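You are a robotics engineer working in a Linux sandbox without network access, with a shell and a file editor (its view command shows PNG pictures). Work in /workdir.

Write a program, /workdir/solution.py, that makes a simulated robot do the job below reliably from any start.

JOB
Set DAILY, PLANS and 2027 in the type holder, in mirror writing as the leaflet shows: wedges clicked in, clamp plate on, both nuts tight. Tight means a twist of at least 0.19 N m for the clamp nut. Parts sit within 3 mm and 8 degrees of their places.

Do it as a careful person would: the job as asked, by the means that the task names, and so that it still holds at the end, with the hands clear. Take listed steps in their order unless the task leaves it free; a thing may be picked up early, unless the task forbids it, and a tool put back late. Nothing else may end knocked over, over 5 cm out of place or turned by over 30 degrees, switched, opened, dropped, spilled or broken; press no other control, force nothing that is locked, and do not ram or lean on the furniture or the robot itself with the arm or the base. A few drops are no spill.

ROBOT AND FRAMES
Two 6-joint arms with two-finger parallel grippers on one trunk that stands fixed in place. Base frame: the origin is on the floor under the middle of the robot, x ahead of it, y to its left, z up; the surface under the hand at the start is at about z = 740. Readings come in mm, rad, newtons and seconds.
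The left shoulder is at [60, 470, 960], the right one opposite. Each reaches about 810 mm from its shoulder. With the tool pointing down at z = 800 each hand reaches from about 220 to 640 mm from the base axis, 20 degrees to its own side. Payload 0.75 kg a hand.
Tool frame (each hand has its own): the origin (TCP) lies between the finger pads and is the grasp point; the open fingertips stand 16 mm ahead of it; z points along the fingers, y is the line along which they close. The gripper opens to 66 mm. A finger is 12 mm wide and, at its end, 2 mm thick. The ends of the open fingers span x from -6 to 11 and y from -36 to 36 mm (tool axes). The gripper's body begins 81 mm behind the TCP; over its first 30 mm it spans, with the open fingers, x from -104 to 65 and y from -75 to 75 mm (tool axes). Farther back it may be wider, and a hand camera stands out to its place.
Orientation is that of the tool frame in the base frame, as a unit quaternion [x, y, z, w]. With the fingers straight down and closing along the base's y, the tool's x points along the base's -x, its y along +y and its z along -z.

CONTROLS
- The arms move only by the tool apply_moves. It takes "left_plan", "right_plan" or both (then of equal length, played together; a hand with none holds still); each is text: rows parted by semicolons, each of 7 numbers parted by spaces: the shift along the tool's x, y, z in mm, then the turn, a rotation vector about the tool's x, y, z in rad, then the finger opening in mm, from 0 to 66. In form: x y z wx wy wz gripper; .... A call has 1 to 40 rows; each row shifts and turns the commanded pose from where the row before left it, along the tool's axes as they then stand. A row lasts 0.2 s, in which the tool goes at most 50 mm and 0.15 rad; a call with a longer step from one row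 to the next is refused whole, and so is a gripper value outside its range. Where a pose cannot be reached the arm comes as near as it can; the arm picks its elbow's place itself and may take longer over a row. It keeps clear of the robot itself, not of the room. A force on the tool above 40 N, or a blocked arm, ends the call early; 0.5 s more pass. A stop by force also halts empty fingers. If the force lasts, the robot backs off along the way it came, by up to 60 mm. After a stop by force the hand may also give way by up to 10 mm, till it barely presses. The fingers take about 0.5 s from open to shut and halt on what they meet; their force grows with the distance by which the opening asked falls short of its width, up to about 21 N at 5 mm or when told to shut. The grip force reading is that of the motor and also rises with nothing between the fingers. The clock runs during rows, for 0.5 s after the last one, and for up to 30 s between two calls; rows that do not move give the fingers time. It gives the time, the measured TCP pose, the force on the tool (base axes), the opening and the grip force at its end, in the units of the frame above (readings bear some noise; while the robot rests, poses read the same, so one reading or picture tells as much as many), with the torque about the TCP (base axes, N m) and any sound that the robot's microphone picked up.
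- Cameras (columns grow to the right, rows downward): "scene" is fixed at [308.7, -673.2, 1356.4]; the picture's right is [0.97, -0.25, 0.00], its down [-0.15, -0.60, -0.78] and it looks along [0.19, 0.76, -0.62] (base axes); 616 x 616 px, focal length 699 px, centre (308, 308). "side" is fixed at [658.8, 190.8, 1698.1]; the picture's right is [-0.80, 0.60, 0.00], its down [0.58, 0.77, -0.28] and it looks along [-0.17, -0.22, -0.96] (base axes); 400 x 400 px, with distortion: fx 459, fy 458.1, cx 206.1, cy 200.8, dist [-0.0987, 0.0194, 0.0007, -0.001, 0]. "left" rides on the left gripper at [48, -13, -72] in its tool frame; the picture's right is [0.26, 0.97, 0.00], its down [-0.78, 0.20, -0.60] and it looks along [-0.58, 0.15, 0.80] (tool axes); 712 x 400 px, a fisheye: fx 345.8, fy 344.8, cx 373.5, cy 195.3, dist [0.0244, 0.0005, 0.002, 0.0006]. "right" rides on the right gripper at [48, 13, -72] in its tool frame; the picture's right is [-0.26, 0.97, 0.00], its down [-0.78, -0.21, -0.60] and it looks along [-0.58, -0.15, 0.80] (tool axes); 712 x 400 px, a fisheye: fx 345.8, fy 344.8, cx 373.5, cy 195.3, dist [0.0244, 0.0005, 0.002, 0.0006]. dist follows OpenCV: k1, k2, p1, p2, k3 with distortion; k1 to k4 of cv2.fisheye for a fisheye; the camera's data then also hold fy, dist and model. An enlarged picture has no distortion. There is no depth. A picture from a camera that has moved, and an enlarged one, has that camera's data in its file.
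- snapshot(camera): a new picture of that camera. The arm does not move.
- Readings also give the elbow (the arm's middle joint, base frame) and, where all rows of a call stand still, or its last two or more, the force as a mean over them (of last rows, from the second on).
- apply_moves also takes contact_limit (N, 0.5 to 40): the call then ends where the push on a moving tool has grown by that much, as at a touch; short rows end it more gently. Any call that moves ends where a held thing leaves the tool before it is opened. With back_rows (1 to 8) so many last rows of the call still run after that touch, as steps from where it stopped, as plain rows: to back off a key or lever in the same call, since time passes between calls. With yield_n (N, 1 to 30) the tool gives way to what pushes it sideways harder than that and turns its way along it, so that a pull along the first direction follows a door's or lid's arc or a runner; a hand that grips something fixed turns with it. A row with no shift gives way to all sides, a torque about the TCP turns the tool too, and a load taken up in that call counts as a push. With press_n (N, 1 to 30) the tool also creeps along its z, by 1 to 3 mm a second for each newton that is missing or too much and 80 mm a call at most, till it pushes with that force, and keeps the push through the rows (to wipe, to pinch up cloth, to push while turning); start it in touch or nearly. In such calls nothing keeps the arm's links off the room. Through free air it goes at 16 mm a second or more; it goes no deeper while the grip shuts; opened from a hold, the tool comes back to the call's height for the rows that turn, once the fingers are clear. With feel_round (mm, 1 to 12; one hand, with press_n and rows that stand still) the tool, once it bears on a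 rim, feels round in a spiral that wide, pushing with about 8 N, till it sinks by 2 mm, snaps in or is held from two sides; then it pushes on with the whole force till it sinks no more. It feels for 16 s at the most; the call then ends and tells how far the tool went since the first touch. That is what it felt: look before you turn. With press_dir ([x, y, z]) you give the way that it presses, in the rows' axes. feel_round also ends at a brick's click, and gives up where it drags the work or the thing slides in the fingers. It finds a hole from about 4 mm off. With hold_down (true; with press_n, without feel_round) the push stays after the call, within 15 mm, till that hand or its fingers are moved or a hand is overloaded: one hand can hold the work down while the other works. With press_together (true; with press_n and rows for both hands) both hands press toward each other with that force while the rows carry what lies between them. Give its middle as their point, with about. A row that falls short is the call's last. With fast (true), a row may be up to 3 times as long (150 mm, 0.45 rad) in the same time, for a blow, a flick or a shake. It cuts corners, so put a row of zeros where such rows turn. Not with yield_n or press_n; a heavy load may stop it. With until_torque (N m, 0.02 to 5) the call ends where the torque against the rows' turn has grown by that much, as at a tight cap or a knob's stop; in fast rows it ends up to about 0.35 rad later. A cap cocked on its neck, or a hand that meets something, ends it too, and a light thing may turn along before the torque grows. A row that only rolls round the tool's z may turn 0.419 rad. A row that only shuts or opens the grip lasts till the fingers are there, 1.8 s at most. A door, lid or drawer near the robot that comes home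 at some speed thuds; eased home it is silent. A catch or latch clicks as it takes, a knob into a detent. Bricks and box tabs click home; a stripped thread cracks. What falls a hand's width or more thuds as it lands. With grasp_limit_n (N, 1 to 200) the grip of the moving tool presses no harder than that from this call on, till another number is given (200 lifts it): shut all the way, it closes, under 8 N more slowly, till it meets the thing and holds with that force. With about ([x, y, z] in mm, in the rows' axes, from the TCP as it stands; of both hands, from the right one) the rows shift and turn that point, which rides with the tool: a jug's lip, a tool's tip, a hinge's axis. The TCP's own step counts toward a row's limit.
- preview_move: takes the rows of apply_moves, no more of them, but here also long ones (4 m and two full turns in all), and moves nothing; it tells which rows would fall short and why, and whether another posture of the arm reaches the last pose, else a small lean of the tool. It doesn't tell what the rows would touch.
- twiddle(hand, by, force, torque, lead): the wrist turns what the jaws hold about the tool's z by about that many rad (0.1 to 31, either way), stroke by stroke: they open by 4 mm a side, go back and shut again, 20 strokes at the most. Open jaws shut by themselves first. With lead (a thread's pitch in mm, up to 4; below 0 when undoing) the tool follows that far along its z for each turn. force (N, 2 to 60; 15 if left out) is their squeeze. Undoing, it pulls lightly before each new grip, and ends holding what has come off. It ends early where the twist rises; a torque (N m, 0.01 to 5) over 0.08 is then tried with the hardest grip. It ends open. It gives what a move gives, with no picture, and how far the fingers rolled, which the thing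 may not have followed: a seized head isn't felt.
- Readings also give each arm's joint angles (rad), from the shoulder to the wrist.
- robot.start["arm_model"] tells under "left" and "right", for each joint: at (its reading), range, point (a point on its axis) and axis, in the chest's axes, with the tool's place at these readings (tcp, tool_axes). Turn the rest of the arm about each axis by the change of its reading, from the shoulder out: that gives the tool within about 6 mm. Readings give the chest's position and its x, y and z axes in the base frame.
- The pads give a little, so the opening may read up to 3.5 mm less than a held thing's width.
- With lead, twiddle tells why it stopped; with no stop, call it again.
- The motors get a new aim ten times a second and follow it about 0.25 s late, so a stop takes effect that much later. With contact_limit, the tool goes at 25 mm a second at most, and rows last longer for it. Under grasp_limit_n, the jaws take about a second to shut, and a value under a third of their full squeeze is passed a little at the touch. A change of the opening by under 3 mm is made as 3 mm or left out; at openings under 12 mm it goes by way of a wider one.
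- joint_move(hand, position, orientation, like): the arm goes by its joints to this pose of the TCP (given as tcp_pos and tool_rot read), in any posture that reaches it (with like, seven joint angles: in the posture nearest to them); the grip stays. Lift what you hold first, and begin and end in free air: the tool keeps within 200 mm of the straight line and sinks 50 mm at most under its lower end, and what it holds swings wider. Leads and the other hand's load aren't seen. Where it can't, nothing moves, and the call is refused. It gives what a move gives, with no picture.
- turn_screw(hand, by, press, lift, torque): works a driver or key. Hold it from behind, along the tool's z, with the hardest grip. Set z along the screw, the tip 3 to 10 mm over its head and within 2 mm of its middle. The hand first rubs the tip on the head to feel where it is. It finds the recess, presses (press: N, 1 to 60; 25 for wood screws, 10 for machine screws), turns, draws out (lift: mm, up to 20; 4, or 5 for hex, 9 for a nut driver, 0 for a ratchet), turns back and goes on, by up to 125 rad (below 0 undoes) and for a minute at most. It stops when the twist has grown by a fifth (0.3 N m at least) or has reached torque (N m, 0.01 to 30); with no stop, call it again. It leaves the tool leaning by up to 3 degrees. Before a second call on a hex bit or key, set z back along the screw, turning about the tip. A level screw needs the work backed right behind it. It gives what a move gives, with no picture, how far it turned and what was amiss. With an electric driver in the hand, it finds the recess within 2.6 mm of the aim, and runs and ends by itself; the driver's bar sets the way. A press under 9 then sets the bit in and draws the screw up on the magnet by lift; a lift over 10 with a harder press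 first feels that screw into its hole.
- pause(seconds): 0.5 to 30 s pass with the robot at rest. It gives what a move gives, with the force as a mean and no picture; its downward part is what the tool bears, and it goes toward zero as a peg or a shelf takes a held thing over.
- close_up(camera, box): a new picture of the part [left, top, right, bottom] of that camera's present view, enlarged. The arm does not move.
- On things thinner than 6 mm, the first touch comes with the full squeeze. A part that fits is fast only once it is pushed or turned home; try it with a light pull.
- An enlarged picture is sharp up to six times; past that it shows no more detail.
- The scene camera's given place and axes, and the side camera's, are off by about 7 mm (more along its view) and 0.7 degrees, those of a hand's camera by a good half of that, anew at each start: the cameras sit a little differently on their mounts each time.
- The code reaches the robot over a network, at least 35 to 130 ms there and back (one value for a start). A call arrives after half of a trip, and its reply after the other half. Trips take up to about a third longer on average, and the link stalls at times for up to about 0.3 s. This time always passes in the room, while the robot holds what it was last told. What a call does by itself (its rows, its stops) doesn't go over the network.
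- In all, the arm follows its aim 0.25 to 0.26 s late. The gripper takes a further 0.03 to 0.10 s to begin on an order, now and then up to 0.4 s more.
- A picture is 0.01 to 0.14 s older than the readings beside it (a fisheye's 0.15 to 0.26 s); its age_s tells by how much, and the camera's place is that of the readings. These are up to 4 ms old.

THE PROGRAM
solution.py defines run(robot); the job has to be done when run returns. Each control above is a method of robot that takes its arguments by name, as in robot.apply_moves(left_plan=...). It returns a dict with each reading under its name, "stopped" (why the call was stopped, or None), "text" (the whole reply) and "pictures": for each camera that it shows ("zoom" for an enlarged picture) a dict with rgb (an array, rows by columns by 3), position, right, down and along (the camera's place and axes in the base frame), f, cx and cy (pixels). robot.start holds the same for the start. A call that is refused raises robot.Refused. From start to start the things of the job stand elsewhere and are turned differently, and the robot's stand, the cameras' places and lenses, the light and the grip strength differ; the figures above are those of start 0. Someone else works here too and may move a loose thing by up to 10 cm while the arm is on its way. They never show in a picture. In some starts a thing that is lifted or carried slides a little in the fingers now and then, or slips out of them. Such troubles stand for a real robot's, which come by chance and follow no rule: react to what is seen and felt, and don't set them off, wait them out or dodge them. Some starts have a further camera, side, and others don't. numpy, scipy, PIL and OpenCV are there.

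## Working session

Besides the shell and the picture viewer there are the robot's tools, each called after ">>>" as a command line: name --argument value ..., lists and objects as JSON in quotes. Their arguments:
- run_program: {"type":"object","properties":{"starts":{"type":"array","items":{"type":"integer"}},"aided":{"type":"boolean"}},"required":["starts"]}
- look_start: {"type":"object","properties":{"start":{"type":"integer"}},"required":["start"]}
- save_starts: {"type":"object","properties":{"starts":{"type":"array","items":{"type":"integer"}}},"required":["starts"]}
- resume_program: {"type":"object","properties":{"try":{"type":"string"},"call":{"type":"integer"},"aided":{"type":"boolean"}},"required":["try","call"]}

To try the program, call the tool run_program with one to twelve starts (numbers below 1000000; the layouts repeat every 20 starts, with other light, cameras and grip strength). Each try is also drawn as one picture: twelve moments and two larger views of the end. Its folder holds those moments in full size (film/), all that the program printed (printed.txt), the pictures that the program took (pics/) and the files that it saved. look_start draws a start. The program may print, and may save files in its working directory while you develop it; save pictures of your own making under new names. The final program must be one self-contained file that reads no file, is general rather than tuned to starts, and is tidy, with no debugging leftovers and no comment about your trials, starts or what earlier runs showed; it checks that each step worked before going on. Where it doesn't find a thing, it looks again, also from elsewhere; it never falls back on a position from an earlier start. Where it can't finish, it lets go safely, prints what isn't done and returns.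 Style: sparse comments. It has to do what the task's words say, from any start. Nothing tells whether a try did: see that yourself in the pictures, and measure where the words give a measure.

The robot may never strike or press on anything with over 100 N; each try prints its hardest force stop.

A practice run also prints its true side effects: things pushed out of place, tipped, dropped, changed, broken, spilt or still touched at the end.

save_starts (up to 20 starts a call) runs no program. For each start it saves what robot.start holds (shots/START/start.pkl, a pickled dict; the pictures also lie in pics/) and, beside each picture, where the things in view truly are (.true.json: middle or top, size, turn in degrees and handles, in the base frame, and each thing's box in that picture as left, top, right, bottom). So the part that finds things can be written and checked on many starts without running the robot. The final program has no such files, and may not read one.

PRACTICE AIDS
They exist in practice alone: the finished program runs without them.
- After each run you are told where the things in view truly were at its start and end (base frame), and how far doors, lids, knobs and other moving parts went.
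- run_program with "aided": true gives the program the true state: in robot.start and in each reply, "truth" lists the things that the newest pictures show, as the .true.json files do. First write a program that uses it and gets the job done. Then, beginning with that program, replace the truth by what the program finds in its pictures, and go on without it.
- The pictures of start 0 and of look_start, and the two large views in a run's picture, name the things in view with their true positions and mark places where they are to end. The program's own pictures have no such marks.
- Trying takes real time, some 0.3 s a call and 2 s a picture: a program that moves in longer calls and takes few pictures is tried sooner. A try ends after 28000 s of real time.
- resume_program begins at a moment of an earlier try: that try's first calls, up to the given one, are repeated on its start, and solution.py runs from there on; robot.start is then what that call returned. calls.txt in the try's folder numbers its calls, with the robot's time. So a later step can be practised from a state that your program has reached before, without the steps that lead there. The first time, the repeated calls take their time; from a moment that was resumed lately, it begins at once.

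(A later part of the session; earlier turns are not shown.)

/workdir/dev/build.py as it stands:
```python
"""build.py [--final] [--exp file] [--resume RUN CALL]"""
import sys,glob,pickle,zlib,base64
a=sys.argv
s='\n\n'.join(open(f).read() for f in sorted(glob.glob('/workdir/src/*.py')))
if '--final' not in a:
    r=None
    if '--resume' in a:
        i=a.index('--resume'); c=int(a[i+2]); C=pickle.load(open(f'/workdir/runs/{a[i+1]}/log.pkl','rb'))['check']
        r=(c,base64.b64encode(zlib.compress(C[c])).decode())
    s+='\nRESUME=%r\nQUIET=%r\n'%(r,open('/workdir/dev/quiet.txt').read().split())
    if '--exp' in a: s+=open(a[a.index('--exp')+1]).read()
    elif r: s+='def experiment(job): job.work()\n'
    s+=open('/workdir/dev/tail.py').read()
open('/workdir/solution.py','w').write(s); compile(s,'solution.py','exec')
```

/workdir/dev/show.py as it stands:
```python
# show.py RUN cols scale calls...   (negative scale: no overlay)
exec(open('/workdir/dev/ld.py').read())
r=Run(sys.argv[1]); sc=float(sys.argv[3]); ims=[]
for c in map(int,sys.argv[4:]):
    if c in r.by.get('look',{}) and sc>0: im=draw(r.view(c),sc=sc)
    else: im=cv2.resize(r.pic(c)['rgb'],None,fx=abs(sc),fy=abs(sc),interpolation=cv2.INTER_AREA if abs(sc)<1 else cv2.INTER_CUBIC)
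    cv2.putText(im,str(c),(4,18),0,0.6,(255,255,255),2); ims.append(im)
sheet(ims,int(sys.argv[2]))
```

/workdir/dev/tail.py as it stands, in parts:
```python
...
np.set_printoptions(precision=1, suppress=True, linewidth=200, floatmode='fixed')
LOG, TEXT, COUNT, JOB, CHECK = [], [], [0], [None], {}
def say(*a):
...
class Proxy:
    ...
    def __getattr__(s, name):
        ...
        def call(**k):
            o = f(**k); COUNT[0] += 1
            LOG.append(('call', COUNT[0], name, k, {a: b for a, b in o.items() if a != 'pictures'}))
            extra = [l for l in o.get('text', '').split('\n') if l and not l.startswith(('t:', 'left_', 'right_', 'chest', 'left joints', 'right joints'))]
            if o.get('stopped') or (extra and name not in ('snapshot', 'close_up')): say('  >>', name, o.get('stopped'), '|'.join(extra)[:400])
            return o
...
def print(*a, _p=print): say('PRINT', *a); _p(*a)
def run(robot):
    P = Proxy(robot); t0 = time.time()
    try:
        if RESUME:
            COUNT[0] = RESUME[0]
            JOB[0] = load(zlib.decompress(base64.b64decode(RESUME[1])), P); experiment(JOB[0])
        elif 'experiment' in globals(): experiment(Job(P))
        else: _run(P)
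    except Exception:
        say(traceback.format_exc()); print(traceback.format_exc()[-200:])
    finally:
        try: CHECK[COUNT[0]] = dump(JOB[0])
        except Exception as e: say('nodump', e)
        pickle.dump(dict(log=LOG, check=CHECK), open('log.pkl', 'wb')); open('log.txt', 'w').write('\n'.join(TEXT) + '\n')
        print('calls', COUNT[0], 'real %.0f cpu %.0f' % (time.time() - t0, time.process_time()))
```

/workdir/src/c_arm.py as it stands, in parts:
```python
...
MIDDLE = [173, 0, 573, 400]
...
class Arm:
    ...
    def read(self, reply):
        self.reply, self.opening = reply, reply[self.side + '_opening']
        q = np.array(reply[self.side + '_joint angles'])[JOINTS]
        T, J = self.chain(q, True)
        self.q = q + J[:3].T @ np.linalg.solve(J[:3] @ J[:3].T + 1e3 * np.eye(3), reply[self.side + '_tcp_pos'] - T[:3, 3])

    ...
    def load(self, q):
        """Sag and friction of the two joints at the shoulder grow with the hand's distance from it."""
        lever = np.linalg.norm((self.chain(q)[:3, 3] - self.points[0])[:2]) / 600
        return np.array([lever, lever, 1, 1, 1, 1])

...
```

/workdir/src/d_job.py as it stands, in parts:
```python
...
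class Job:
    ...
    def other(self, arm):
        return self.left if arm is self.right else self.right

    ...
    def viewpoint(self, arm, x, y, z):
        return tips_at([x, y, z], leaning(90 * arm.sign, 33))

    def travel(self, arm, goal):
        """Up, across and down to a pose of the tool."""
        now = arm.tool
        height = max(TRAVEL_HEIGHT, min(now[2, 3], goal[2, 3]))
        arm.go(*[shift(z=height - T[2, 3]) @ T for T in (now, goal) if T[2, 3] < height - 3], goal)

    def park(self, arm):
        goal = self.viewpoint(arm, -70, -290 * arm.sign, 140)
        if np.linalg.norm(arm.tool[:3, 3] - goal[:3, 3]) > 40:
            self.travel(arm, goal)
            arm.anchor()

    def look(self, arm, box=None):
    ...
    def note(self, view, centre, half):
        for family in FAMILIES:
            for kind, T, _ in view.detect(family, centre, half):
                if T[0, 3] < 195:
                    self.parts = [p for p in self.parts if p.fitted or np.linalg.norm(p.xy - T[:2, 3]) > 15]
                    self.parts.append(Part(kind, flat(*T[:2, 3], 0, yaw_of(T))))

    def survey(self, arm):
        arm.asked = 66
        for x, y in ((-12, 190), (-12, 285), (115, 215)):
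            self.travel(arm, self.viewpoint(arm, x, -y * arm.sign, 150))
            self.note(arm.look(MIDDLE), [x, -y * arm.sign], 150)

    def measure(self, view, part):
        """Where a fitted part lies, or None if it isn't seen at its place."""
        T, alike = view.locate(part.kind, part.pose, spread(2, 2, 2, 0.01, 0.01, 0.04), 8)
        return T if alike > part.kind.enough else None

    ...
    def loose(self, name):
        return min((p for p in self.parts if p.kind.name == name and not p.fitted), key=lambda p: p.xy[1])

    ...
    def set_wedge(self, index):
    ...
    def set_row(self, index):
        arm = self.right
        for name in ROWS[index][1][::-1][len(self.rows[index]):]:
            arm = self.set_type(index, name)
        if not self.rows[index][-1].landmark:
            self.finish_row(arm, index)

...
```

```bash
cd /workdir && cut -c1-170 runs/019_start0/log.txt | sed -n 1,140p
```

```text
   0 == set_up
   2 == take_bearings left
   3    mv r 13 tip [ -68.3 -290.4  139.2] err [ 1.7 -0.4 -0.8] dq [ 0  2 -1 -1 -7 -4]
   5    mv l 14 tip [ -7.9  30.0 169.1] err [ 2.1 -0.0 -0.9] dq [-3  7 -9  1  4 -2]
   6   look l  
   7    mv l 6 tip [ -0.2  12.7 102.9] err [-0.2 -2.3  2.9] dq [ 3 -2 -5  0  0  1]
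   8   look l [243, 20, 503, 280] 
   8   cal left True [ 49.8 -17.6 -71.0]
   9   look l  
   9   reg l True 710 0.82 d [-8.6  1.8  4.7] [-0.1 -1.6  1.5]
   9 == survey left
  10    mv l 11 tip [-13.8 189.1 150.8] err [-1.8 -0.9  0.8] dq [ 4 -3  1 -3  3  1]
  11   look l [173, 0, 573, 400] 
  11   det S [-42.0 152.9  -0.2] 0 0.99; 2 [-41.9 210.5   1.5] 0 0.98; L [-41.8 268.4   2.1] -1 0.98; P [-41.8 327.5   1.8] -1 0.97; A [ 22.3 152.9   0.2] 0 0.99; 2 [ 22.
  12    mv l 7 tip [-12.5 283.7 152.2] err [-0.5 -1.3  2.2] dq [ 4 -5 -1 -2  1  5]
  13   look l [173, 0, 573, 400] 
  13   det P [-40.2 326.7   2.6] -1 0.98; S [-41.0 154.9  -1.5] 1 0.98; 2 [-40.8 212.0  -0.1] 0 0.99; L [-40.3 269.3   2.1] -1 0.99; 2 [ 23.3 211.8  -0.9] 0 0.99; A [ 23.
  14    mv l 11 tip [113.9 214.6 148.6] err [-1.1 -0.4 -1.4] dq [ 1 -4 12  1 -9 -7]
  15   look l [173, 0, 573, 400] 
  15   det K [ 22.7 324.0   1.3] 0 0.97; A [ 24.0 264.9   1.7] 1 0.99; A [ 25.4 149.7   0.4] 1 0.99
  15   det plate [125.0 220.6   0.3] 0 0.91
  15 == take_bearings right
  16    mv l 13 tip [-67.3 288.9 139.4] err [ 2.7 -1.1 -0.6] dq [  0  10 -11   3   2  -5]
  18    mv r 15 tip [ -9.8 -30.5 168.7] err [ 0.2 -0.5 -1.3] dq [-1  1  2  0 -2  0]
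  19   look r  
  20    mv r 6 tip [  1.5 -15.7  99.3] err [ 1.5 -0.7 -0.7] dq [-3  2  0  3 -3 -9]
  21   look r [243, 20, 503, 280] 
  21   cal right False [ 48.4  12.3 -72.6]
  22    mv r 7 tip [-41.2  41.6 169.2] err [-1.2  1.6 -0.8] dq [ 4  5 -8 -5  5  7]
  23   look r  [0.2 0.3 1.0]
  24    mv r 7 tip [ -1.1 -16.5 102.7] err [-1.1 -1.5  2.7] dq [ -1 -12  14   3  -2  -8]
  25   look r [243, 20, 503, 280] 
  25   cal right True [ 47.0  10.3 -70.1]
  26   look r  
  26   reg r True 677 0.85 d [ 7.4 -5.5  3.9] [ 2.0  1.4 -0.2]
  26 == survey right
  27    mv r 10 tip [ -14.4 -188.5  152.2] err [-2.4  1.5  2.2] dq [ 3 -6  4  4  3  0]
  28   look r [173, 0, 573, 400] 
  28   det D [ -39.2 -325.2    0.8] -0 0.98; 0 [ -39.3 -267.9    1.0] -2 0.98; Y [ -39.2 -210.8    1.3] 1 0.99; L [ -39.2 -153.9    1.8] -1 0.98; 7 [  24.7 -267.8    1.8]
  28   det wedge [  93.8 -153.7    3.0] 0 0.99
  29    mv r 7 tip [ -10.6 -284.2  150.5] err [1.4 0.8 0.5] dq [ 2  0 -2 -1 -6  4]
  30   look r [173, 0, 573, 400] 
  30   det D [ -36.7 -328.1    1.0] -0 0.98; 0 [ -36.8 -271.0    0.6] -0 0.99; Y [ -36.7 -214.0    0.7] 0 0.98; L [ -36.6 -157.3    0.7] -0 0.99; I [  27.2 -328.0    1.9]
  30   det wedge [  96.4 -214.1    2.1] 0 0.99
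  31    mv r 11 tip [ 113.9 -216.6  146.5] err [-1.1 -1.6 -3.5] dq [-1 -1 11 -4 -5 -4]
  32   look r [173, 0, 573, 400] 
  32   det I [  26.9 -322.5    0.5] -0 1.00; E [  27.2 -151.6    0.1] -0 0.97; 7 [  27.8 -265.2    2.4] 0 0.99
  32   det wedge [  96.6 -265.3    3.3] -0 0.99; wedge [  96.7 -208.9    4.1] 0 0.99; wedge [  96.6 -152.2    2.6] 0 0.99
  32   det nut [ 155.2 -240.0    4.1] -0 1.00; nut [ 155.3 -171.5    3.1] -0 0.99
  32 == set_type 0 Y
  32 == pick right Y 46 25
  33    mv r 15 tip [ -36.1 -212.6   49.9] err [ 0.7 -1.6 -0.1] dq [-4 -1  3  3 -2 -5]
  34   look r  [-0.0  0.5 -0.1]
  34   fit Y [ -40.4 -212.2   -0.4] [0.0 0.0 0.2] moved [-0.1 -0.2 -0.4] 0.98
  35    mv r 3 tip [ -39.5 -210.4   36.7] err [ 0.8 -1.2 -0.9] dq [-3  2 -1 -1 -1  0]
  36    mv r 4 tip [ -40.2 -210.5   19.1] err [ 0.1 -1.2 -1.6] dq [ 0  2  0 -8 -3 12]
  37   grip r 0 24.40 20.30
  37 == lower_into_channel right 45.00 1.40
  38    mv r 18 tip [42.7  4.3 72.2] err [-2.6  1.2 -4.6] dq [ 4  9 -5 -1  5  6]
  39   look r  [ 0.5 -0.0 -0.2]
  39   reg r True 499 0.79 d [ 0.9 -1.4 -0.0] [-0.1  0.2 -0.3]
  39   fit Y [45.6  0.7 51.1] [-0.5 -6.1 -0.3] moved [-0.1  0.3 -1.8] 0.98
  40    mv r 3 tip [44.6  3.6 74.3] err [-0.8 -0.0  1.5] dq [ 0 -1 -4  0  9  3]
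  41    mv r 3 tip [46.5  4.5 52.0] err [0.8 0.7 2.5] dq [ 1 -3 -2 -2 -2  0]
  42   look r  [-0.1 -0.2 -1.8]
  42   reg r True 442 0.74 d [0.4 0.3 0.5] [-0.1  0.1 -0.0]
  42   fit Y [49.1  2.6 31.1] [-0.6 -6.8  0.2] moved [-0.0  0.0 -0.3] 0.98
  43    mv r 3 tip [45.6  3.7 46.4] err [-0.1 -0.2  0.1] dq [ 0 -5 11  4 -9 -6]
  44    mv r 3 tip [46.4  4.9 40.8] err [1.1 1.2 1.5] dq [ 1  0 -4  0 -3  1] C [-1.7, -0.2, 2.2] part [48.6  2.7 19.4]
  45    mv r 3 tip [42.0  3.3 38.8] err [ 0.1  0.2 -0.3] dq [ 0  0  3  2 -4 -5] C [4.6, 3.4, -1.4] part [43.8  0.8 17.5]
  46    mv r 8 tip [45.0  1.7 33.9] err [ 1.1 -1.7  0.4] dq [-3  1 -4 -3  7  3] C [-13.4, -10.8, 4.2] part [44.6 -0.3 12.4]
  47   look r  [ 0.0  0.4 -0.3]
  47   reg r True 383 0.74 d [0.3 0.4 0.8] [-0.1  0.1  0.0]
  47   fit Y [44.6  0.2 13.0] [-0.2  0.2  0.1] moved [-0.1 -0.0 -0.0] 0.98
  47 == slide right 0
  48    mv r 3 tip [44.8 11.4 34.6] err [-0.8  2.4  2.0] dq [ 3  2 -8  3  3  3] C [-5.9, -5.1, 6.2] part [44.4 10.2 13.0]
  49   look r  
  49   reg r True 380 0.72 d [ 0.3 -0.2  0.1] [-0.0 -0.0 -0.0]
  49   fit Y [44.6 10.0 13.0] [2.1 0.2 0.0] moved [-0.0  0.0 -0.0] 0.98
  49 == release right 34
  50   grip r 34 34.60 0.00
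  51    mv r 6 tip [44.4 12.2 68.9] err [ 0.0  1.3 -0.8] dq [  2  -1   5   0 -10  -3]
  51 == set_type 0 L
  51 == pick right L 46 25
  52    mv r 20 tip [ -34.8 -153.3   50.2] err [1.8 1.0 0.2] dq [  2   0  -1   4 -10   0]
  53   look r  
  53   fit L [ -41.9 -152.3    1.9] [-0.0  0.0 -0.7] moved [0.3 0.1 1.9] 0.99
  54    mv r 3 tip [ -40.9 -150.0   40.3] err [ 1.0 -0.6  0.3] dq [-2  0  0  1 -1 -7]
  55    mv r 3 tip [ -41.0 -149.4   23.2] err [ 0.8 -0.0  0.3] dq [ 0 -1  1  0 -4  1]
  56    mv r 3 tip [ -41.8 -148.9   20.8] err [0.3 0.5 0.8] dq [ 0 -1  0  3  0 -3]
  57   grip r 0 24.40 20.70
  57 == lower_into_channel right 45.00 -16.02
  58    mv r 15 tip [ 41.9 -14.5  71.0] err [-3.5 -1.9 -5.3] dq [ 2 -2 17 -2 -3 -2]
  59   look r  
  59   reg r True 432 0.80 d [-0.8 -0.4 -0.6] [ 0.1  0.1 -0.2]
  59   fit L [ 43.2 -18.5  51.4] [-0.5 -6.4 -0.3] moved [ 0.0 -0.1 -0.0] 0.98
  60    mv r 3 tip [ 43.4 -13.3  65.4] err [-2.0 -0.9 -4.0] dq [ 0  2  9  5 -2  0]
  61    mv r 3 tip [ 46.4 -11.5  69.7] err [0.9 0.7 1.3] dq [ 0  1 -7 -2  2  3]
  62    mv r 3 tip [ 46.0 -11.8  48.2] err [0.5 0.4 0.9] dq [ 0 -2  1  1 -4 -1]
  63   look r  [ 0.1  0.1 -0.5]
  63   reg r True 359 0.71 d [ 0.2 -0.0  0.5] [ 0.0  0.1 -0.0]
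  63   fit L [ 48.5 -15.5  29.8] [-0.6 -6.9 -0.2] moved [ 0.0 -0.0 -0.1] 0.98
  64    mv r 3 tip [ 44.4 -12.7  43.1] err [-0.9 -0.1 -1.0] dq [ 0 -1  6  4 -3 -6]
  65    mv r 3 tip [ 42.1 -11.5  34.5] err [-2.9  0.7 -2.4] dq [ 3  3  0  2  5 -1] C [-5.3, -4.5, 2.2] part [ 44.3 -15.3  15.6]
  66    mv r 3 tip [ 42.2 -11.6  34.5] err [ 0.1 -0.1  0.0] dq [0 0 0 0 0 4] C [-6.4, -4.4, 1.1] part [ 44.3 -15.4  15.5]
  67    mv r 8 tip [ 44.3 -12.1  33.1] err [0.8 0.4 2.0] dq [ 1 -3 -1 -4 -1  2] C [-12.5, -8.7, 4.0] part [ 44.4 -15.6  14.0]
  68   look r  
  68   reg r True 328 0.71 d [0.1 0.3 0.4] [ 0.1  0.0 -0.1]
  68   fit L [ 44.5 -15.2  14.0] [ 0.1 -0.4 -0.3] moved [-0.0 -0.0 -0.3] 0.98
  68 == slide right 0
  69    mv r 7 tip [44.6  1.7 33.3] err [-0.5 -0.2  2.9] dq [-1 -6  3  4  5  7] C [-15.1, -14.4, 4.7] part [44.4 -1.5 13.9]
  70    mv r 3 tip [44.5  8.3 33.6] err [-0.3  2.3  3.2] dq [  1   5 -19   3  14   6] C [-4.7, -6.0, 4.4] part [44.5  5.3 14.1]
  71   look r  [-0.2  0.4 -0.2]
  71   reg r True 358 0.69 d [ 0.4 -1.5  0.1] [-0.2  0.0  0.2]
  71   fit L [44.9  3.7 13.9] [ 1.3 -0.2 -0.1] moved [-0.0  0.0 -0.3] 0.99
  71 == release right 34
  72   grip r 34 34.60 0.10
  73    mv r 6 tip [46.9  9.8 68.6] err [2.1 0.3 0.5] dq [-1  4 -9 -3 -1 -1]
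  73 == set_type 0 I
  73 == pick right I 46 25
  74    mv r 24 tip [  28.6 -320.1   50.3] err [ 1.6 -0.6  0.3] dq [-2  1 -4  1 -1  1]
  75   look r  
  75   fit I [  23.7 -326.6    0.9] [-0.0  0.0 -0.3] moved [0.3 0.1 0.9] 0.99
  76    mv r 3 tip [  23.4 -323.2   38.4] err [-0.2  0.3 -0.8] dq [ 0  2  0  2  0 -1]
  77    mv r 3 tip [  23.4 -324.1   20.9] err [-0.6 -0.5 -0.9] dq [ 0  1  0 -4  0 10]
  78    mv r 3 tip [  23.5 -323.4   18.1] err [-0.4  0.2 -0.8] dq [ 0  2  0  2  0 -1]
  79   grip r 0 24.40 21.00
  79 == lower_into_channel right 45.00 -22.27
  80    mv r 24 tip [ 43.2 -19.6  72.9] err [-2.4 -0.6 -1.7] dq [ 2 -6 16  0 -8 -6]
  81   look r  
  81   reg r True 359 0.77 d [-0.9 -0.2 -0.8] [ 0.1 -0.0 -0.2]
  81   fit I [ 43.9 -23.5  54.2] [-0.2 -7.0 -0.4] moved [ 0.2  0.3 -0.7] 0.99
  82    mv r 3 tip [ 43.1 -20.2  64.0] err [-2.5 -1.3 -4.6] dq [ 0  6  0  0 10  5]
  83    mv r 3 tip [ 46.1 -18.4  67.8] err [ 0.5  0.7 -0.8] dq [ 0  5 -7  0  2 -2]
  84    mv r 3 tip [ 45.8 -19.1  45.1] err [-0.0 -0.5 -1.4] dq [ 0  2 -1 -3  1  6]
  85   look r  
  85   reg r True 337 0.75 d [-0.1  0.4  0.6] [ 0.1  0.1 -0.1]
  85   fit I [ 47.5 -22.5  27.7] [-0.4 -7.3 -0.8] moved [ 0.0  0.0 -0.3] 0.99
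  86    mv r 3 tip [ 44.5 -19.5  41.5] err [-0.8 -0.5 -2.0] dq [ 1  5 -5 -6  8 12]
  87    mv r 3 tip [ 45.1 -19.1  41.8] err [-0.7 -1.1 -0.8] dq [ 0  0  0 -5  5 -2]
```

View /workdir/runs/019_start0/film.png

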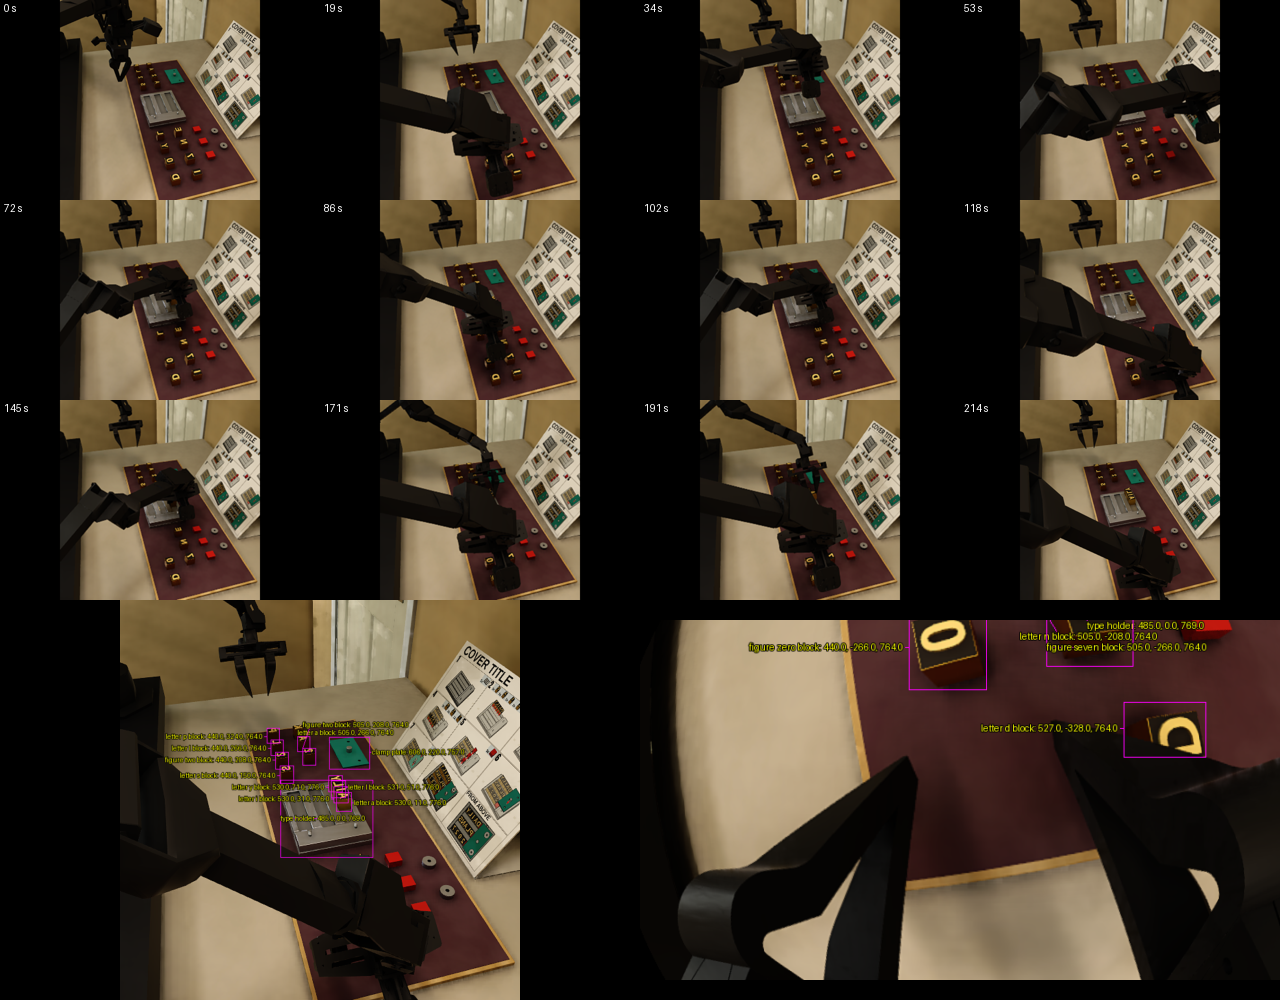

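```bash
cd /workdir && cut -c1-170 runs/019_start0/log.txt | sed -n 140,240p | grep -v "look\|  reg"; head -5 runs/019_start0/calls.txt | cut -c1-200; ls -l --time-style=full-iso runs/019_start0/pics | awk '{print $7,$9}' | grep png | sed -n '1,12p'; ls -l --time-style=full-iso runs/004*/ | head -40
```

```text
  87    mv r 3 tip [ 45.1 -19.1  41.8] err [-0.7 -1.1 -0.8] dq [ 0  0  0 -5  5 -2]
  88    mv r 3 tip [ 46.3 -17.7  37.8] err [0.9 0.7 1.6] dq [ 0  0 -3  1 -1 -3] C [1.9, 2.9, 0.9] part [ 48.2 -21.5  19.7]
  89    mv r 3 tip [ 41.6 -18.8  36.7] err [-0.2 -0.2 -0.1] dq [ 0  0  0 -1  1  0] C [3.8, 1.7, -0.9] part [ 43.1 -22.7  18.5]
  90    mv r 8 tip [ 44.2 -19.1  32.0] err [ 0.1 -0.5  1.7] dq [-2 -2 -1  3  5  3] C [-12.4, -9.9, 0.6] part [ 43.5 -22.7  13.7]
  91   fit I [ 44.0 -22.0  13.7] [ 0.3  0.3 -0.1] moved [ 0.0  0.0 -0.1] 0.99
  91 == slide right 0
  92    mv r 5 tip [44.7 -5.4 31.7] err [-0.8 -0.4  2.4] dq [-1 -6  4  3  5  3] C [-15.9, -13.9, 2.7] part [44.1 -8.7 13.3]
  93    mv r 8 tip [44.2  1.5 31.9] err [-1.3 -1.6  2.5] dq [ -3 -18  29  10  -7  -6] C [-14.6, -14.0, 3.5] part [43.6 -2.1 13.5]
  94   fit I [44.2 -2.6 13.8] [ 0.1  0.3 -0.1] moved [-0.0  0.0  0.1] 0.99
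  94 == release right 34
  95   grip r 34 34.60 0.00
  96    mv r 6 tip [46.5  7.2 76.6] err [1.9 0.3 6.5] dq [ -2 -18  19   7 -15  -9]
  96 == set_type 0 A
  96 == close_row 0
  96 == pick left I 36 25
  97    mv r 17 tip [ -69.3 -290.6  141.8] err [ 0.7 -0.6  1.8] dq [ -4   3 -11  -4  16  -5]
  99    mv l 20 tip [43.5 -3.8 58.7] err [-1.5  1.8 -3.3] dq [  0  -7  22   0 -11  -5]
 100   fit I [45.1 -3.8 13.2] [-0.0  0.0  0.0] moved [0.1 0.2 1.2] 0.98
 101    mv l 3 tip [45.7 -6.0 47.5] err [ 0.5  0.2 -2.4] dq [ 0  3  3  1 -7 -6]
 102    mv l 3 tip [46.4 -6.5 35.0] err [ 1.2 -0.3  2.0] dq [ 0 -5  5  0 -8 -2]
 103    mv l 3 tip [42.5 -4.5 25.6] err [-2.5  1.6 -4.4] dq [ 0  3  7  0  3 -3]
 104    mv l 3 tip [44.4 -6.2 31.9] err [-0.7 -0.5  1.9] dq [ 0  1 -9  0 12  0]
 105    mv l 3 tip [45.2 -5.1 30.2] err [0.3 1.3 0.3] dq [-2 -3  5  1  0  2]
 106    mv l 3 tip [44.2 -6.3 30.3] err [-0.1 -0.4  0.1] dq [ 1  0  0  0 -1  2]
 107   grip l 0 24.40 21.00
 107 == slide left 0
 108    mv l 4 tip [45.1  5.3 30.6] err [-0.3 -2.2  2.6] dq [ 4 -3 -3 -3 -1  2] C [-2.4, -1.6, 0.1] part [45.0  8.0 12.3]
 109    mv l 8 tip [45.0 19.2 30.2] err [-0.0 -0.4  0.8] dq [ 1 -2  1  0 -1 -4] C [12.3, -10.6, -3.5] part [45.1 21.6 11.8]
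 110    mv l 3 tip [45.1 26.9 30.0] err [-0.3 -1.0  1.0] dq [  2  -6  10   5 -10 -11] C [6.0, -5.6, 0.4] part [45.0 29.4 11.7]
 111    mv l 3 tip [45.1 26.9 30.0] err [-0.7 -2.0  1.4] dq [ 5 -3  2 -3 -5 -7] C [10.2, -11.7, -0.7] part [45.1 29.6 11.7]
 112   fit I [44.8 28.9 12.9] [ 0.5 -0.2 -0.9] moved [-0.2 -0.2  0.1] 0.99
 112 == release left 34
 113   grip l 34 34.60 0.40
 114    mv l 6 tip [51.7 37.7 67.4] err [1.0 0.5 3.1] dq [-1 -2 -8 -7  9  8]
 114 == pick left A 46 25
 115    mv l 15 tip [ 26.0 147.9  49.4] err [ 0.5  1.2 -0.6] dq [-3  4 -5 -3  7  2]
 116   fit A [ 22.0 149.5   1.3] [0.0 0.0 0.5] moved [ 0.1 -0.1  1.3] 0.99
 117    mv l 3 tip [ 22.5 145.9  38.3] err [-0.2 -0.5 -0.5] dq [ 0  1  2  5 -3 -5]
 118    mv l 3 tip [ 22.6 145.8  21.9] err [ 0.5 -0.7 -0.4] dq [ 0  2  0  6 -3 -5]
 119    mv l 3 tip [ 22.5 146.5  20.1] err [0.7 0.3 0.7] dq [ 1 -3  1 -4 -4  2]
 120   grip l 0 24.40 21.50
 120 == lower_into_channel left 45.00 -0.12
 121    mv l 14 tip [41.7  0.2 68.9] err [-3.7  3.3 -7.3] dq [ 0 -3 26  0 -6 -6]
 122   fit A [43.1  3.3 48.6] [ 0.9 -6.4 -0.1] moved [-0.3 -0.0 -0.4] 0.98
 123    mv l 3 tip [45.0 -2.0 65.5] err [-0.5  0.6 -4.2] dq [ 0 10 -8 -2  7  1]
 124    mv l 3 tip [46.2 -3.6 49.2] err [ 0.3 -1.0  1.7] dq [ 1 -2  1  3 -3 -5]
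 125   fit A [48.4 -0.6 30.9] [ 0.6 -7.0 -0.1] moved [-0.0  0.0 -0.1] 0.98
 126    mv l 3 tip [45.9 -2.5 43.5] err [-0.1 -0.1 -0.7] dq [ 0  1  0  2 -1 -5]
 127    mv l 3 tip [47.0 -3.1 40.2] err [ 1.6 -0.5  3.2] dq [ 0 -5  2 -1 -6  0] C [1.4, -1.4, 1.1] part [49.0 -0.7 21.1]
 128    mv l 3 tip [42.7 -1.5 36.1] err [ 0.9  1.0 -0.3] dq [-1 -1  4 -1 -4  1] C [-4.1, 2.4, 1.1] part [44.3  1.0 16.9]
 129    mv l 8 tip [45.0 -0.5 32.4] err [1.2 1.8 1.2] dq [ -3  -9  15   3  -8 -11] C [-12.5, 9.3, 3.1] part [44.8  1.7 13.1]
 130   fit A [44.8  1.9 13.7] [-0.2 -0.2 -0.0] moved [-0.0  0.0 -0.0] 0.98
 130 == slide left 0
 131    mv l 3 tip [45.1  7.0 32.8] err [-0.4 -1.3  1.2] dq [ 3  0 -5 -4  2 -4] C [-1.3, -1.0, 1.6] part [44.7  9.4 13.5]
 132    mv l 3 tip [44.5  7.8 32.8] err [-1.2 -1.9  1.7] dq [  4   2 -11  -6   9   4] C [0.9, -5.5, 2.1] part [44.0 10.5 13.6]
 133   fit A [44.4 10.4 13.8] [ 1.4  0.5 -0.6] moved [-0.0  0.0 -0.1] 0.98
 133 == release left 34
 134   grip l 34 35.10 1.40
 135    mv l 6 tip [52.2 14.1 71.5] err [ 1.3 -1.7  4.9] dq [  1  -1 -13  -2   4   1]
 135 == set_type 0 D
 135 == pick right D 46 25
 136    mv l 20 tip [-69.3 290.2 141.0] err [0.7 0.2 1.0] dq [ 1 -1 -5 -7  3 11]
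 138    mv r 10 tip [ -34.6 -323.7   51.5] err [2.1 1.4 1.5] dq [ 1  0 -4  7  0 -8]
 139   fit D [ -36.0 -346.1   -0.2] [-0.0  0.0 -0.1] moved [ 0.1  0.2 -0.2] 0.13
 139 PRINT Not done: D is not where it was
1 0.8 s joint_move
2 1.6 s joint_move
3 6.3 s apply_moves
4 7.1 s joint_move
5 11.8 s apply_moves
00:00:00.000000000 000_left.png
00:00:00.000000000 000_right.png
00:00:00.000000000 000_scene.png
00:00:00.000000000 000_side.png
00:00:00.000000000 008_left.png
00:00:00.000000000 010_zoom.png
00:00:00.000000000 011_left.png
00:00:00.000000000 014_zoom.png
00:00:00.000000000 016_zoom.png
00:00:00.000000000 019_zoom.png
00:00:00.000000000 024_right.png
00:00:00.000000000 026_zoom.png
runs/004_start0/:
total 17840
-rw-r--r-- 1 agent agent      303 1970-01-01 00:00:00.000000000 +0000 calls.txt
drwxr-xr-x 2 agent agent     4096 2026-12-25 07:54:36.546609699 +0000 film
-rw-r--r-- 1 agent agent   758191 1970-01-01 00:00:00.000000000 +0000 film.png
drwxr-xr-x 2 agent agent     4096 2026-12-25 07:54:31.078149030 +0000 pics
-rw-r--r-- 1 agent agent      204 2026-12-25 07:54:18.191378003 +0000 printed.txt
-rw-r--r-- 1 agent agent   597541 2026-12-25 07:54:31.214609474 +0000 scene_above.png
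-rw-r--r-- 1 agent agent   408820 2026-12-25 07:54:24.978609211 +0000 scene_bl.png
-rw-r--r-- 1 agent agent   445089 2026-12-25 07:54:26.062609257 +0000 scene_br.png
-rw-r--r-- 1 agent agent   442633 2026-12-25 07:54:21.842609079 +0000 scene_end.png
-rw-r--r-- 1 agent agent   457650 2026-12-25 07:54:19.750608990 +0000 scene_holder.png
-rw-r--r-- 1 agent agent   372754 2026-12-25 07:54:23.946609167 +0000 scene_plate.png
-rw-r--r-- 1 agent agent   465401 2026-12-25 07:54:20.866609038 +0000 scene_studs.png
-rw-r--r-- 1 agent agent   418216 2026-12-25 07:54:22.838609121 +0000 scene_wedge.png
-rw-r--r-- 1 agent agent   200127 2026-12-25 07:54:29.686609410 +0000 side_bl.png
-rw-r--r-- 1 agent agent   194552 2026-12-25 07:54:30.322609436 +0000 side_br.png
-rw-r--r-- 1 agent agent   203658 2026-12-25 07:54:27.978609338 +0000 side_end.png
-rw-r--r-- 1 agent agent   210301 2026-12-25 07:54:26.734609285 +0000 side_holder.png
-rw-r--r-- 1 agent agent   177465 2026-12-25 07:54:29.074609384 +0000 side_plate.png
-rw-r--r-- 1 agent agent   203348 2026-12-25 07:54:27.338609311 +0000 side_studs.png
-rw-r--r-- 1 agent agent   181202 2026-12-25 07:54:28.554609362 +0000 side_wedge.png
-rw-r--r-- 1 agent agent     2601 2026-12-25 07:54:14.084477415 +0000 solution.py
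-rw-r--r-- 1 agent agent 12472697 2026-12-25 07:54:31.218609474 +0000 zooms.pkl

runs/004_start15/:
total 17548
-rw-r--r-- 1 agent agent      303 1970-01-01 00:00:00.000000000 +0000 calls.txt
drwxr-xr-x 2 agent agent     4096 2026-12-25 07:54:35.346609648 +0000 film
-rw-r--r-- 1 agent agent   783503 1970-01-01 00:00:00.000000000 +0000 film.png
drwxr-xr-x 2 agent agent     4096 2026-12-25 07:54:30.050609425 +0000 pics
-rw-r--r-- 1 agent agent      202 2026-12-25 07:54:18.363667206 +0000 printed.txt
-rw-r--r-- 1 agent agent   534779 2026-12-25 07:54:30.198609431 +0000 scene_above.png
-rw-r--r-- 1 agent agent   353329 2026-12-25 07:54:24.422609188 +0000 scene_bl.png
-rw-r--r-- 1 agent agent   389470 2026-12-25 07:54:25.458609231 +0000 scene_br.png
-rw-r--r-- 1 agent agent   415801 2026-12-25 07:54:21.494609064 +0000 scene_end.png
-rw-r--r-- 1 agent agent   431907 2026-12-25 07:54:19.594608984 +0000 scene_holder.png
-rw-r--r-- 1 agent agent   348129 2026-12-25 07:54:23.402609145 +0000 scene_plate.png
-rw-r--r-- 1 agent agent   408229 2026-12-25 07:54:20.610609027 +0000 scene_studs.png
-rw-r--r-- 1 agent agent   351291 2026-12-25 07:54:22.398609102 +0000 scene_wedge.png
```

```bash
cd /workdir
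python3 - <<'E'
import re
s=open('src/d_job.py').read()
s=s.replace('''    def measure(self, view, part):''','''    def search(self, arm, lost):
        """Looks for a part that is no longer where it was: first around that place, then all over the mat."""
        def found():
            return sum(p.kind is lost.kind for p in self.parts) >= count
        count = sum(p.kind is lost.kind for p in self.parts)
        self.parts.remove(lost)
        arm.asked = 66
        x, y = np.clip(lost.xy, [-60, -300], [115, 300])
        self.travel(arm, self.viewpoint(arm, x, y, 170))
        self.note(arm.look(MIDDLE), [x, y], 170)
        for arm in (arm, self.other(arm)):
            if not found():
                self.park(self.other(arm))
                self.survey(arm)

    def measure(self, view, part):''')
open('src/d_job.py','w').write(s)
s=open('dev/tail.py').read()
s=s.replace("o = f(**k); COUNT[0] += 1","t=time.time(); o = f(**k); COUNT[0] += 1; REAL.append((COUNT[0], name, round(time.time()-t,1), o.get('t')))")
s=s.replace("LOG, TEXT,","REAL = []\nLOG, TEXT,",1).replace("dict(log=LOG, check=CHECK)","dict(log=LOG, check=CHECK, real=REAL)")
open('dev/tail.py','w').write(s)
E
cat > dev/e5.py <<'E'
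def experiment(job):
    job.search(job.right, job.loose('D'))
    job.set_row(0)
    job.set_wedge(0)
    job.right.look(); job.right.look(MIDDLE)
E
python3 dev/build.py --exp dev/e5.py --resume 019_start0 139
```

```text
(no output)
```

>>> resume_program --try "019_start0" --call 139

```text
start 0: the program ran to its end; ended at 308 s after 64 calls; force stops 0; side effects: none; picture: runs/020_start0/film.png
truly, at the start (base frame, mm): type holder middle [485.0, 0.0, 769.0], turned -90.0 degrees; letter y block middle [440.0, -208.0, 764.0], turned -90.0 degrees; letter l block middle [440.0, 266.0, 764.0], turned -90.0 degrees; letter i block middle [505.0, -324.0, 764.0], turned -90.0 degrees; letter a block middle [505.0, 150.0, 764.0], turned -90.0 degrees; letter d block middle [440.0, -324.0, 764.0], turned -90.0 degrees; letter s block middle [440.0, 150.0, 764.0], turned -90.0 degrees; letter n block middle [505.0, -208.0, 764.0], turned -90.0 degrees; letter a block middle [505.0, 266.0, 764.0], turned -90.0 degrees; letter l block middle [440.0, -150.0, 764.0], turned -90.0 degrees; letter p block middle [440.0, 324.0, 764.0], turned -90.0 degrees; figure seven block middle [505.0, -266.0, 764.0], turned -90.0 degrees; figure two block middle [505.0, 208.0, 764.0], turned -90.0 degrees; figure zero block middle [440.0, -266.0, 764.0], turned -90.0 degrees; figure two block middle [440.0, 208.0, 764.0], turned -90.0 degrees; clamp plate middle [606.0, 220.0, 757.0], turned 0.0 degrees
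truly, at the end (base frame, mm): type holder middle [485.0, 0.0, 769.0], turned -90.0 degrees; letter y block middle [530.0, 70.0, 776.0], turned -90.0 degrees; letter l block middle [440.0, 266.0, 764.0], turned -90.0 degrees; letter i block middle [530.0, 31.0, 776.0], turned -90.0 degrees; letter a block middle [530.0, 11.0, 776.0], turned -90.0 degrees; letter d block middle [530.0, -9.0, 776.0], turned -90.0 degrees; letter s block middle [440.0, 150.0, 764.0], turned -90.0 degrees; letter n block middle [505.0, -208.0, 764.0], turned -90.0 degrees; letter a block middle [505.0, 266.0, 764.0], turned -90.0 degrees; letter l block middle [530.0, 51.0, 776.0], turned -90.0 degrees; letter p block middle [440.0, 324.0, 764.0], turned -90.0 degrees; figure seven block middle [505.0, -266.0, 764.0], turned -90.0 degrees; figure two block middle [505.0, 208.0, 764.0], turned -90.0 degrees; figure zero block middle [440.0, -266.0, 764.0], turned -90.0 degrees; figure two block middle [440.0, 208.0, 764.0], turned -90.0 degrees; clamp plate middle [606.0, 220.0, 757.0], turned 0.0 degrees
calls 203 real 179 cpu 5
```

```bash
cd /workdir; cut -c1-190 runs/020_start0/log.txt | grep -v "  look\|  reg r True" | sed -n '1,200p' | awk '$1>=152'; python3 -c "
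import pickle;R=pickle.load(open('runs/020_start0/log.pkl','rb'))['real']
print(' '.join('%s:%.1f/%s'%(r[1][0],r[2],r[3]) for r in R))"
```

```text
 152    mv r 3 tip [  45.1 -327.2   17.7] err [ 1.2 -0.7 -0.1] dq [ 0  0 -1 -4 -5  2]
 153   grip r 0 24.40 21.00
 153 == lower_into_channel right 45.00 -15.56
 154    mv r 25 tip [ 42.2 -13.9  69.1] err [-3.4 -0.9 -6.2] dq [ 2  4 11  3 -2 -2]
 155   fit D [ 43.2 -17.1  50.3] [-0.3 -6.4  0.2] moved [-0.2 -0.2 -0.5] 0.96
 156    mv r 3 tip [ 44.1 -12.8  69.4] err [-1.2  0.1 -0.6] dq [ 0  2 -3  3  7 -3]
 157    mv r 3 tip [ 44.3 -14.0  44.4] err [-1.4 -1.1 -2.5] dq [ 1  2  3 -4  3  5]
 158    mv r 3 tip [ 45.1 -13.4  45.1] err [-0.5 -0.7 -0.3] dq [ 0  0 -1 -5  6  7]
 159   fit D [ 47.5 -15.8  26.7] [-0.3 -6.9 -0.1] moved [ 0.0  0.0 -0.1] 0.96
 160    mv r 3 tip [ 47.0 -12.8  45.0] err [1.6 0.4 1.3] dq [ 0 -2  2  0 -9  3]
 161    mv r 3 tip [ 46.3 -11.5  44.5] err [0.3 1.0 1.3] dq [ 0 -1 -1  3 -1 -3]
 162    mv r 3 tip [ 42.9 -13.4  33.8] err [-1.8 -0.7 -2.9] dq [ 0  5 -3  0 10 -2] C [-9.4, -7.6, 0.8] part [ 44.8 -16.2  15.4]
 163    mv r 3 tip [ 43.4 -12.3  35.0] err [ 1.1 -0.1  0.6] dq [-1  0 -1  0 -2  0] C [4.7, 3.5, 0.6] part [ 45.1 -15.0  16.6]
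 164    mv r 6 tip [ 44.0 -18.3  31.7] err [ 1.2 -1.4  0.9] dq [-3 -3  3  2 -1 -5] C [2.6, 1.7, 1.0] part [ 44.3 -20.1  13.0]
 165   fit D [ 44.6 -20.1  13.7] [ 2.7 -2.1 -1.3] moved [0.1 0.0 0.1] 0.97
 165 == slide right 0
 166    mv r 8 tip [45.4 -7.9 31.6] err [ 0.2 -0.9  2.1] dq [-3 -6  7  5  1 -2] C [-12.1, -11.7, 3.8] part [ 45.1 -10.5  13.1]
 167    mv r 3 tip [45.8 -6.4 31.3] err [ 0.6 -0.8  1.8] dq [-5 -5  7 14 -1 -5] C [5.8, -0.5, 6.9] part [45.4 -8.8 12.8]
 168   fit D [45.2 -9.0 13.0] [ 0.8  0.2 -0.4] moved [ 0.0  0.0 -0.0] 0.97
 168 == release right 34
 169   grip r 34 34.60 0.60
 170    mv r 6 tip [38.8  1.9 65.3] err [-1.0 -1.1 -2.8] dq [ 1 -1  9 -3 -3  5]
 170 == finish_row right 0
 171    mv r 7 tip [ 45.7 -13.2 104.3] err [ 0.7  1.8 -0.7] dq [  1  10 -17   2   5   4]
 172   fit Y [45.1 69.3 12.0] [0.0 0.0 0.4] moved [ 0.1 -0.4  0.0] 0.97
 172   fit L [45.1 49.3 12.7] [ 0.1  0.0 -0.1] moved [ 0.1 -0.4  0.7] 0.98
 172   fit I [44.3 29.7 12.7] [ 0.0  0.0 -0.2] moved [0.0 0.0 0.7] 0.97
 172   fit A [44.3  9.5 13.0] [0.0 0.0 0.2] moved [ 0.0 -0.2  1.0] 0.98
 172   fit D [ 44.4 -10.1  12.9] [ 0.0  0.0 -0.1] moved [ 0.1 -0.4  0.9] 0.98
 172 == set_wedge 0
 172 == pick right wedge 44 25 1.20
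 173    mv r 18 tip [  91.8 -263.9   50.2] err [-0.4  0.5  0.2] dq [ 1 -3  5  1 -5  3]
 174   fit wedge [  91.5 -267.6    1.2] [-0.0  0.0 -0.2] moved [ 0.0 -0.3  1.2] 0.99
 175    mv r 3 tip [  92.6 -264.7   29.2] err [ 1.1  0.9 -1.4] dq [ 0  3  2  9 -9 -6]
 176    mv r 3 tip [  92.6 -265.3   13.8] err [ 1.1  0.9 -0.0] dq [  1   0   1   5  -6 -11]
 177    mv r 3 tip [  91.7 -265.2   11.1] err [0.2 0.3 0.4] dq [ 0 -2  4  5 -5 -1]
 178   grip r 0 23.90 20.90
 178 == lower_into_channel right 45.00 -31.10 3.50
 179    mv r 22 tip [ 46.3 -32.5  66.7] err [-0.2 -0.3 -0.6] dq [ 0 -1  4 -1 -3  5]
 180   fit wedge [ 47.3 -35.0  54.4] [-0.1 -6.4 -0.0] moved [ 0.2 -0.0 -1.8] 0.93
 181    mv r 3 tip [ 46.3 -32.1  39.3] err [-0.2 -0.0 -0.7] dq [ 0  0  2 -1 -2  6]
 182   fit wedge [ 47.6 -34.8  27.4] [-0.3 -6.2  0.1] moved [ 0.1  0.0 -0.7] 0.93
 183    mv r 3 tip [ 45.6 -32.1  35.6] err [-0.9  0.3 -1.7] dq [ 1  3 -1  2  1  0]
 184    mv r 3 tip [ 46.1 -28.5  36.7] err [-0.2 -0.9 -0.0] dq [-3  0 -1  5  6  0] C [1.4, -1.2, 1.1] part [ 47.5 -30.9  24.4]
 185    mv r 3 tip [ 46.5 -28.2  30.2] err [ 0.7 -0.4 -0.1] dq [-1  0  2  1 -3  1] C [-0.3, -2.6, 2.2] part [ 47.9 -30.5  17.8]
 186    mv r 3 tip [ 42.6 -28.5  29.3] err [ 0.5 -0.8 -0.7] dq [-2  0  3  3 -3  0] C [-3.7, -3.1, 0.1] part [ 43.8 -30.8  16.9]
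 187    mv r 8 tip [ 44.4 -29.4  25.0] err [ 0.9 -1.8  0.6] dq [-4 -7 13  5 -9 -3] C [-10.6, -8.9, 1.9] part [ 44.4 -31.8  12.6]
 188   fit wedge [ 44.6 -32.1  12.6] [ 0.4 -0.1 -0.6] moved [-0.0 -0.9 -0.2] 0.79
 188 == release right 34 30
 189   grip r 34 34.10 0.10
 190    mv r 5 tip [ 44.4 -29.5  57.7] err [-0.2  0.1  2.4] dq [ 0 -3 -1  0  5  3]
 190 == press_wedge right wedge
 191    mv r 10 tip [ 48.0 -28.9  61.1] err [ 0.7 -0.3  1.3] dq [-2  2 -9  2  9 -1]
 193    mv r 3 tip [ 47.1 -28.4  51.0] err [-0.3  0.2  0.1] dq [0 0 0 1 0 2]
 194    mv r 3 tip [ 46.8 -28.7  36.4] err [-0.5 -0.1 -2.5] dq [ 0  4  1  2 -2  1]
 195    mv r 3 tip [ 46.4 -29.1  30.7] err [-1.0 -0.5  1.9] dq [ 1 -4  0 -2  9 -1] C [-5.1, -4.0, 7.5] part 
 196    mv r 3 tip [ 46.5 -29.1  30.3] err [-0.8 -0.6  1.5] dq [  4  -3  -1 -15   8   0] C [1.7, 1.1, 13.5] part 
 197   >> apply_moves None heard: snap
 197    mv r 5 tip [ 45.8 -29.5  29.2] err [-1.6 -1.0  0.3] dq [  5   1  -7 -19  17   1] C [1.2, 3.2, 19.9] part 
 198    mv r 7 tip [ 45.5 -29.6  29.2] err [-1.7 -1.1 -0.6] dq [  9  -3   4 -34   5   6] C [10.4, 11.7, 22.5] part 
 199    mv r 8 tip [ 45.4 -29.6  29.1] err [-2.0 -1.0  0.3] dq [  8  -2  -2 -30  13   2] C [8.1, 9.1, 28.8] part 
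 200    mv r 6 tip [ 46.1 -27.1  66.9] err [-1.2  1.5  3.0] dq [ 1 -2 -6  6  9  3]
a:4.0/217.0 c:2.1/None a:3.0/220.2 c:1.5/None a:2.3/223.1 c:1.5/None a:3.6/226.7 c:2.3/None a:4.2/230.7 s:2.0/None a:1.6/232.2 a:1.4/233.4 a:1.5/234.6 a:2.4/235.8 a:9.6/241.7 s:3.2/None a:1.9/243.2 a:1.6/244.5 a:1.7/245.7 s:2.4/None a:2.3/247.3 a:2.1/248.5 a:2.1/249.8 a:2.8/251.0 a:4.5/252.9 s:2.3/None a:7.3/255.4 a:4.5/256.7 s:1.8/None a:4.2/258.2 a:4.4/260.2 a:2.6/262.4 s:1.6/None a:4.7/267.2 s:1.6/None a:1.3/268.8 a:1.2/270.1 a:2.0/271.4 a:1.9/272.6 a:7.3/277.9 s:1.5/None a:2.1/279.4 s:1.5/None a:1.3/280.9 a:1.5/282.1 a:2.3/283.4 a:2.3/284.6 a:6.1/286.9 s:1.7/None a:2.7/288.8 a:2.2/290.6 a:2.4/293.5 s:1.5/None a:1.3/295.0 a:1.2/296.3 a:1.8/297.5 a:3.3/298.7 a:4.6/300.3 a:5.3/302.4 a:4.4/304.8 a:3.7/307.2 s:1.5/None s:1.6/None c:1.3/None
```

```bash
cd /workdir && python3 dev/show.py 020 2 -0.85 172 182 188 192 201 203
```

```text
(no output)
```

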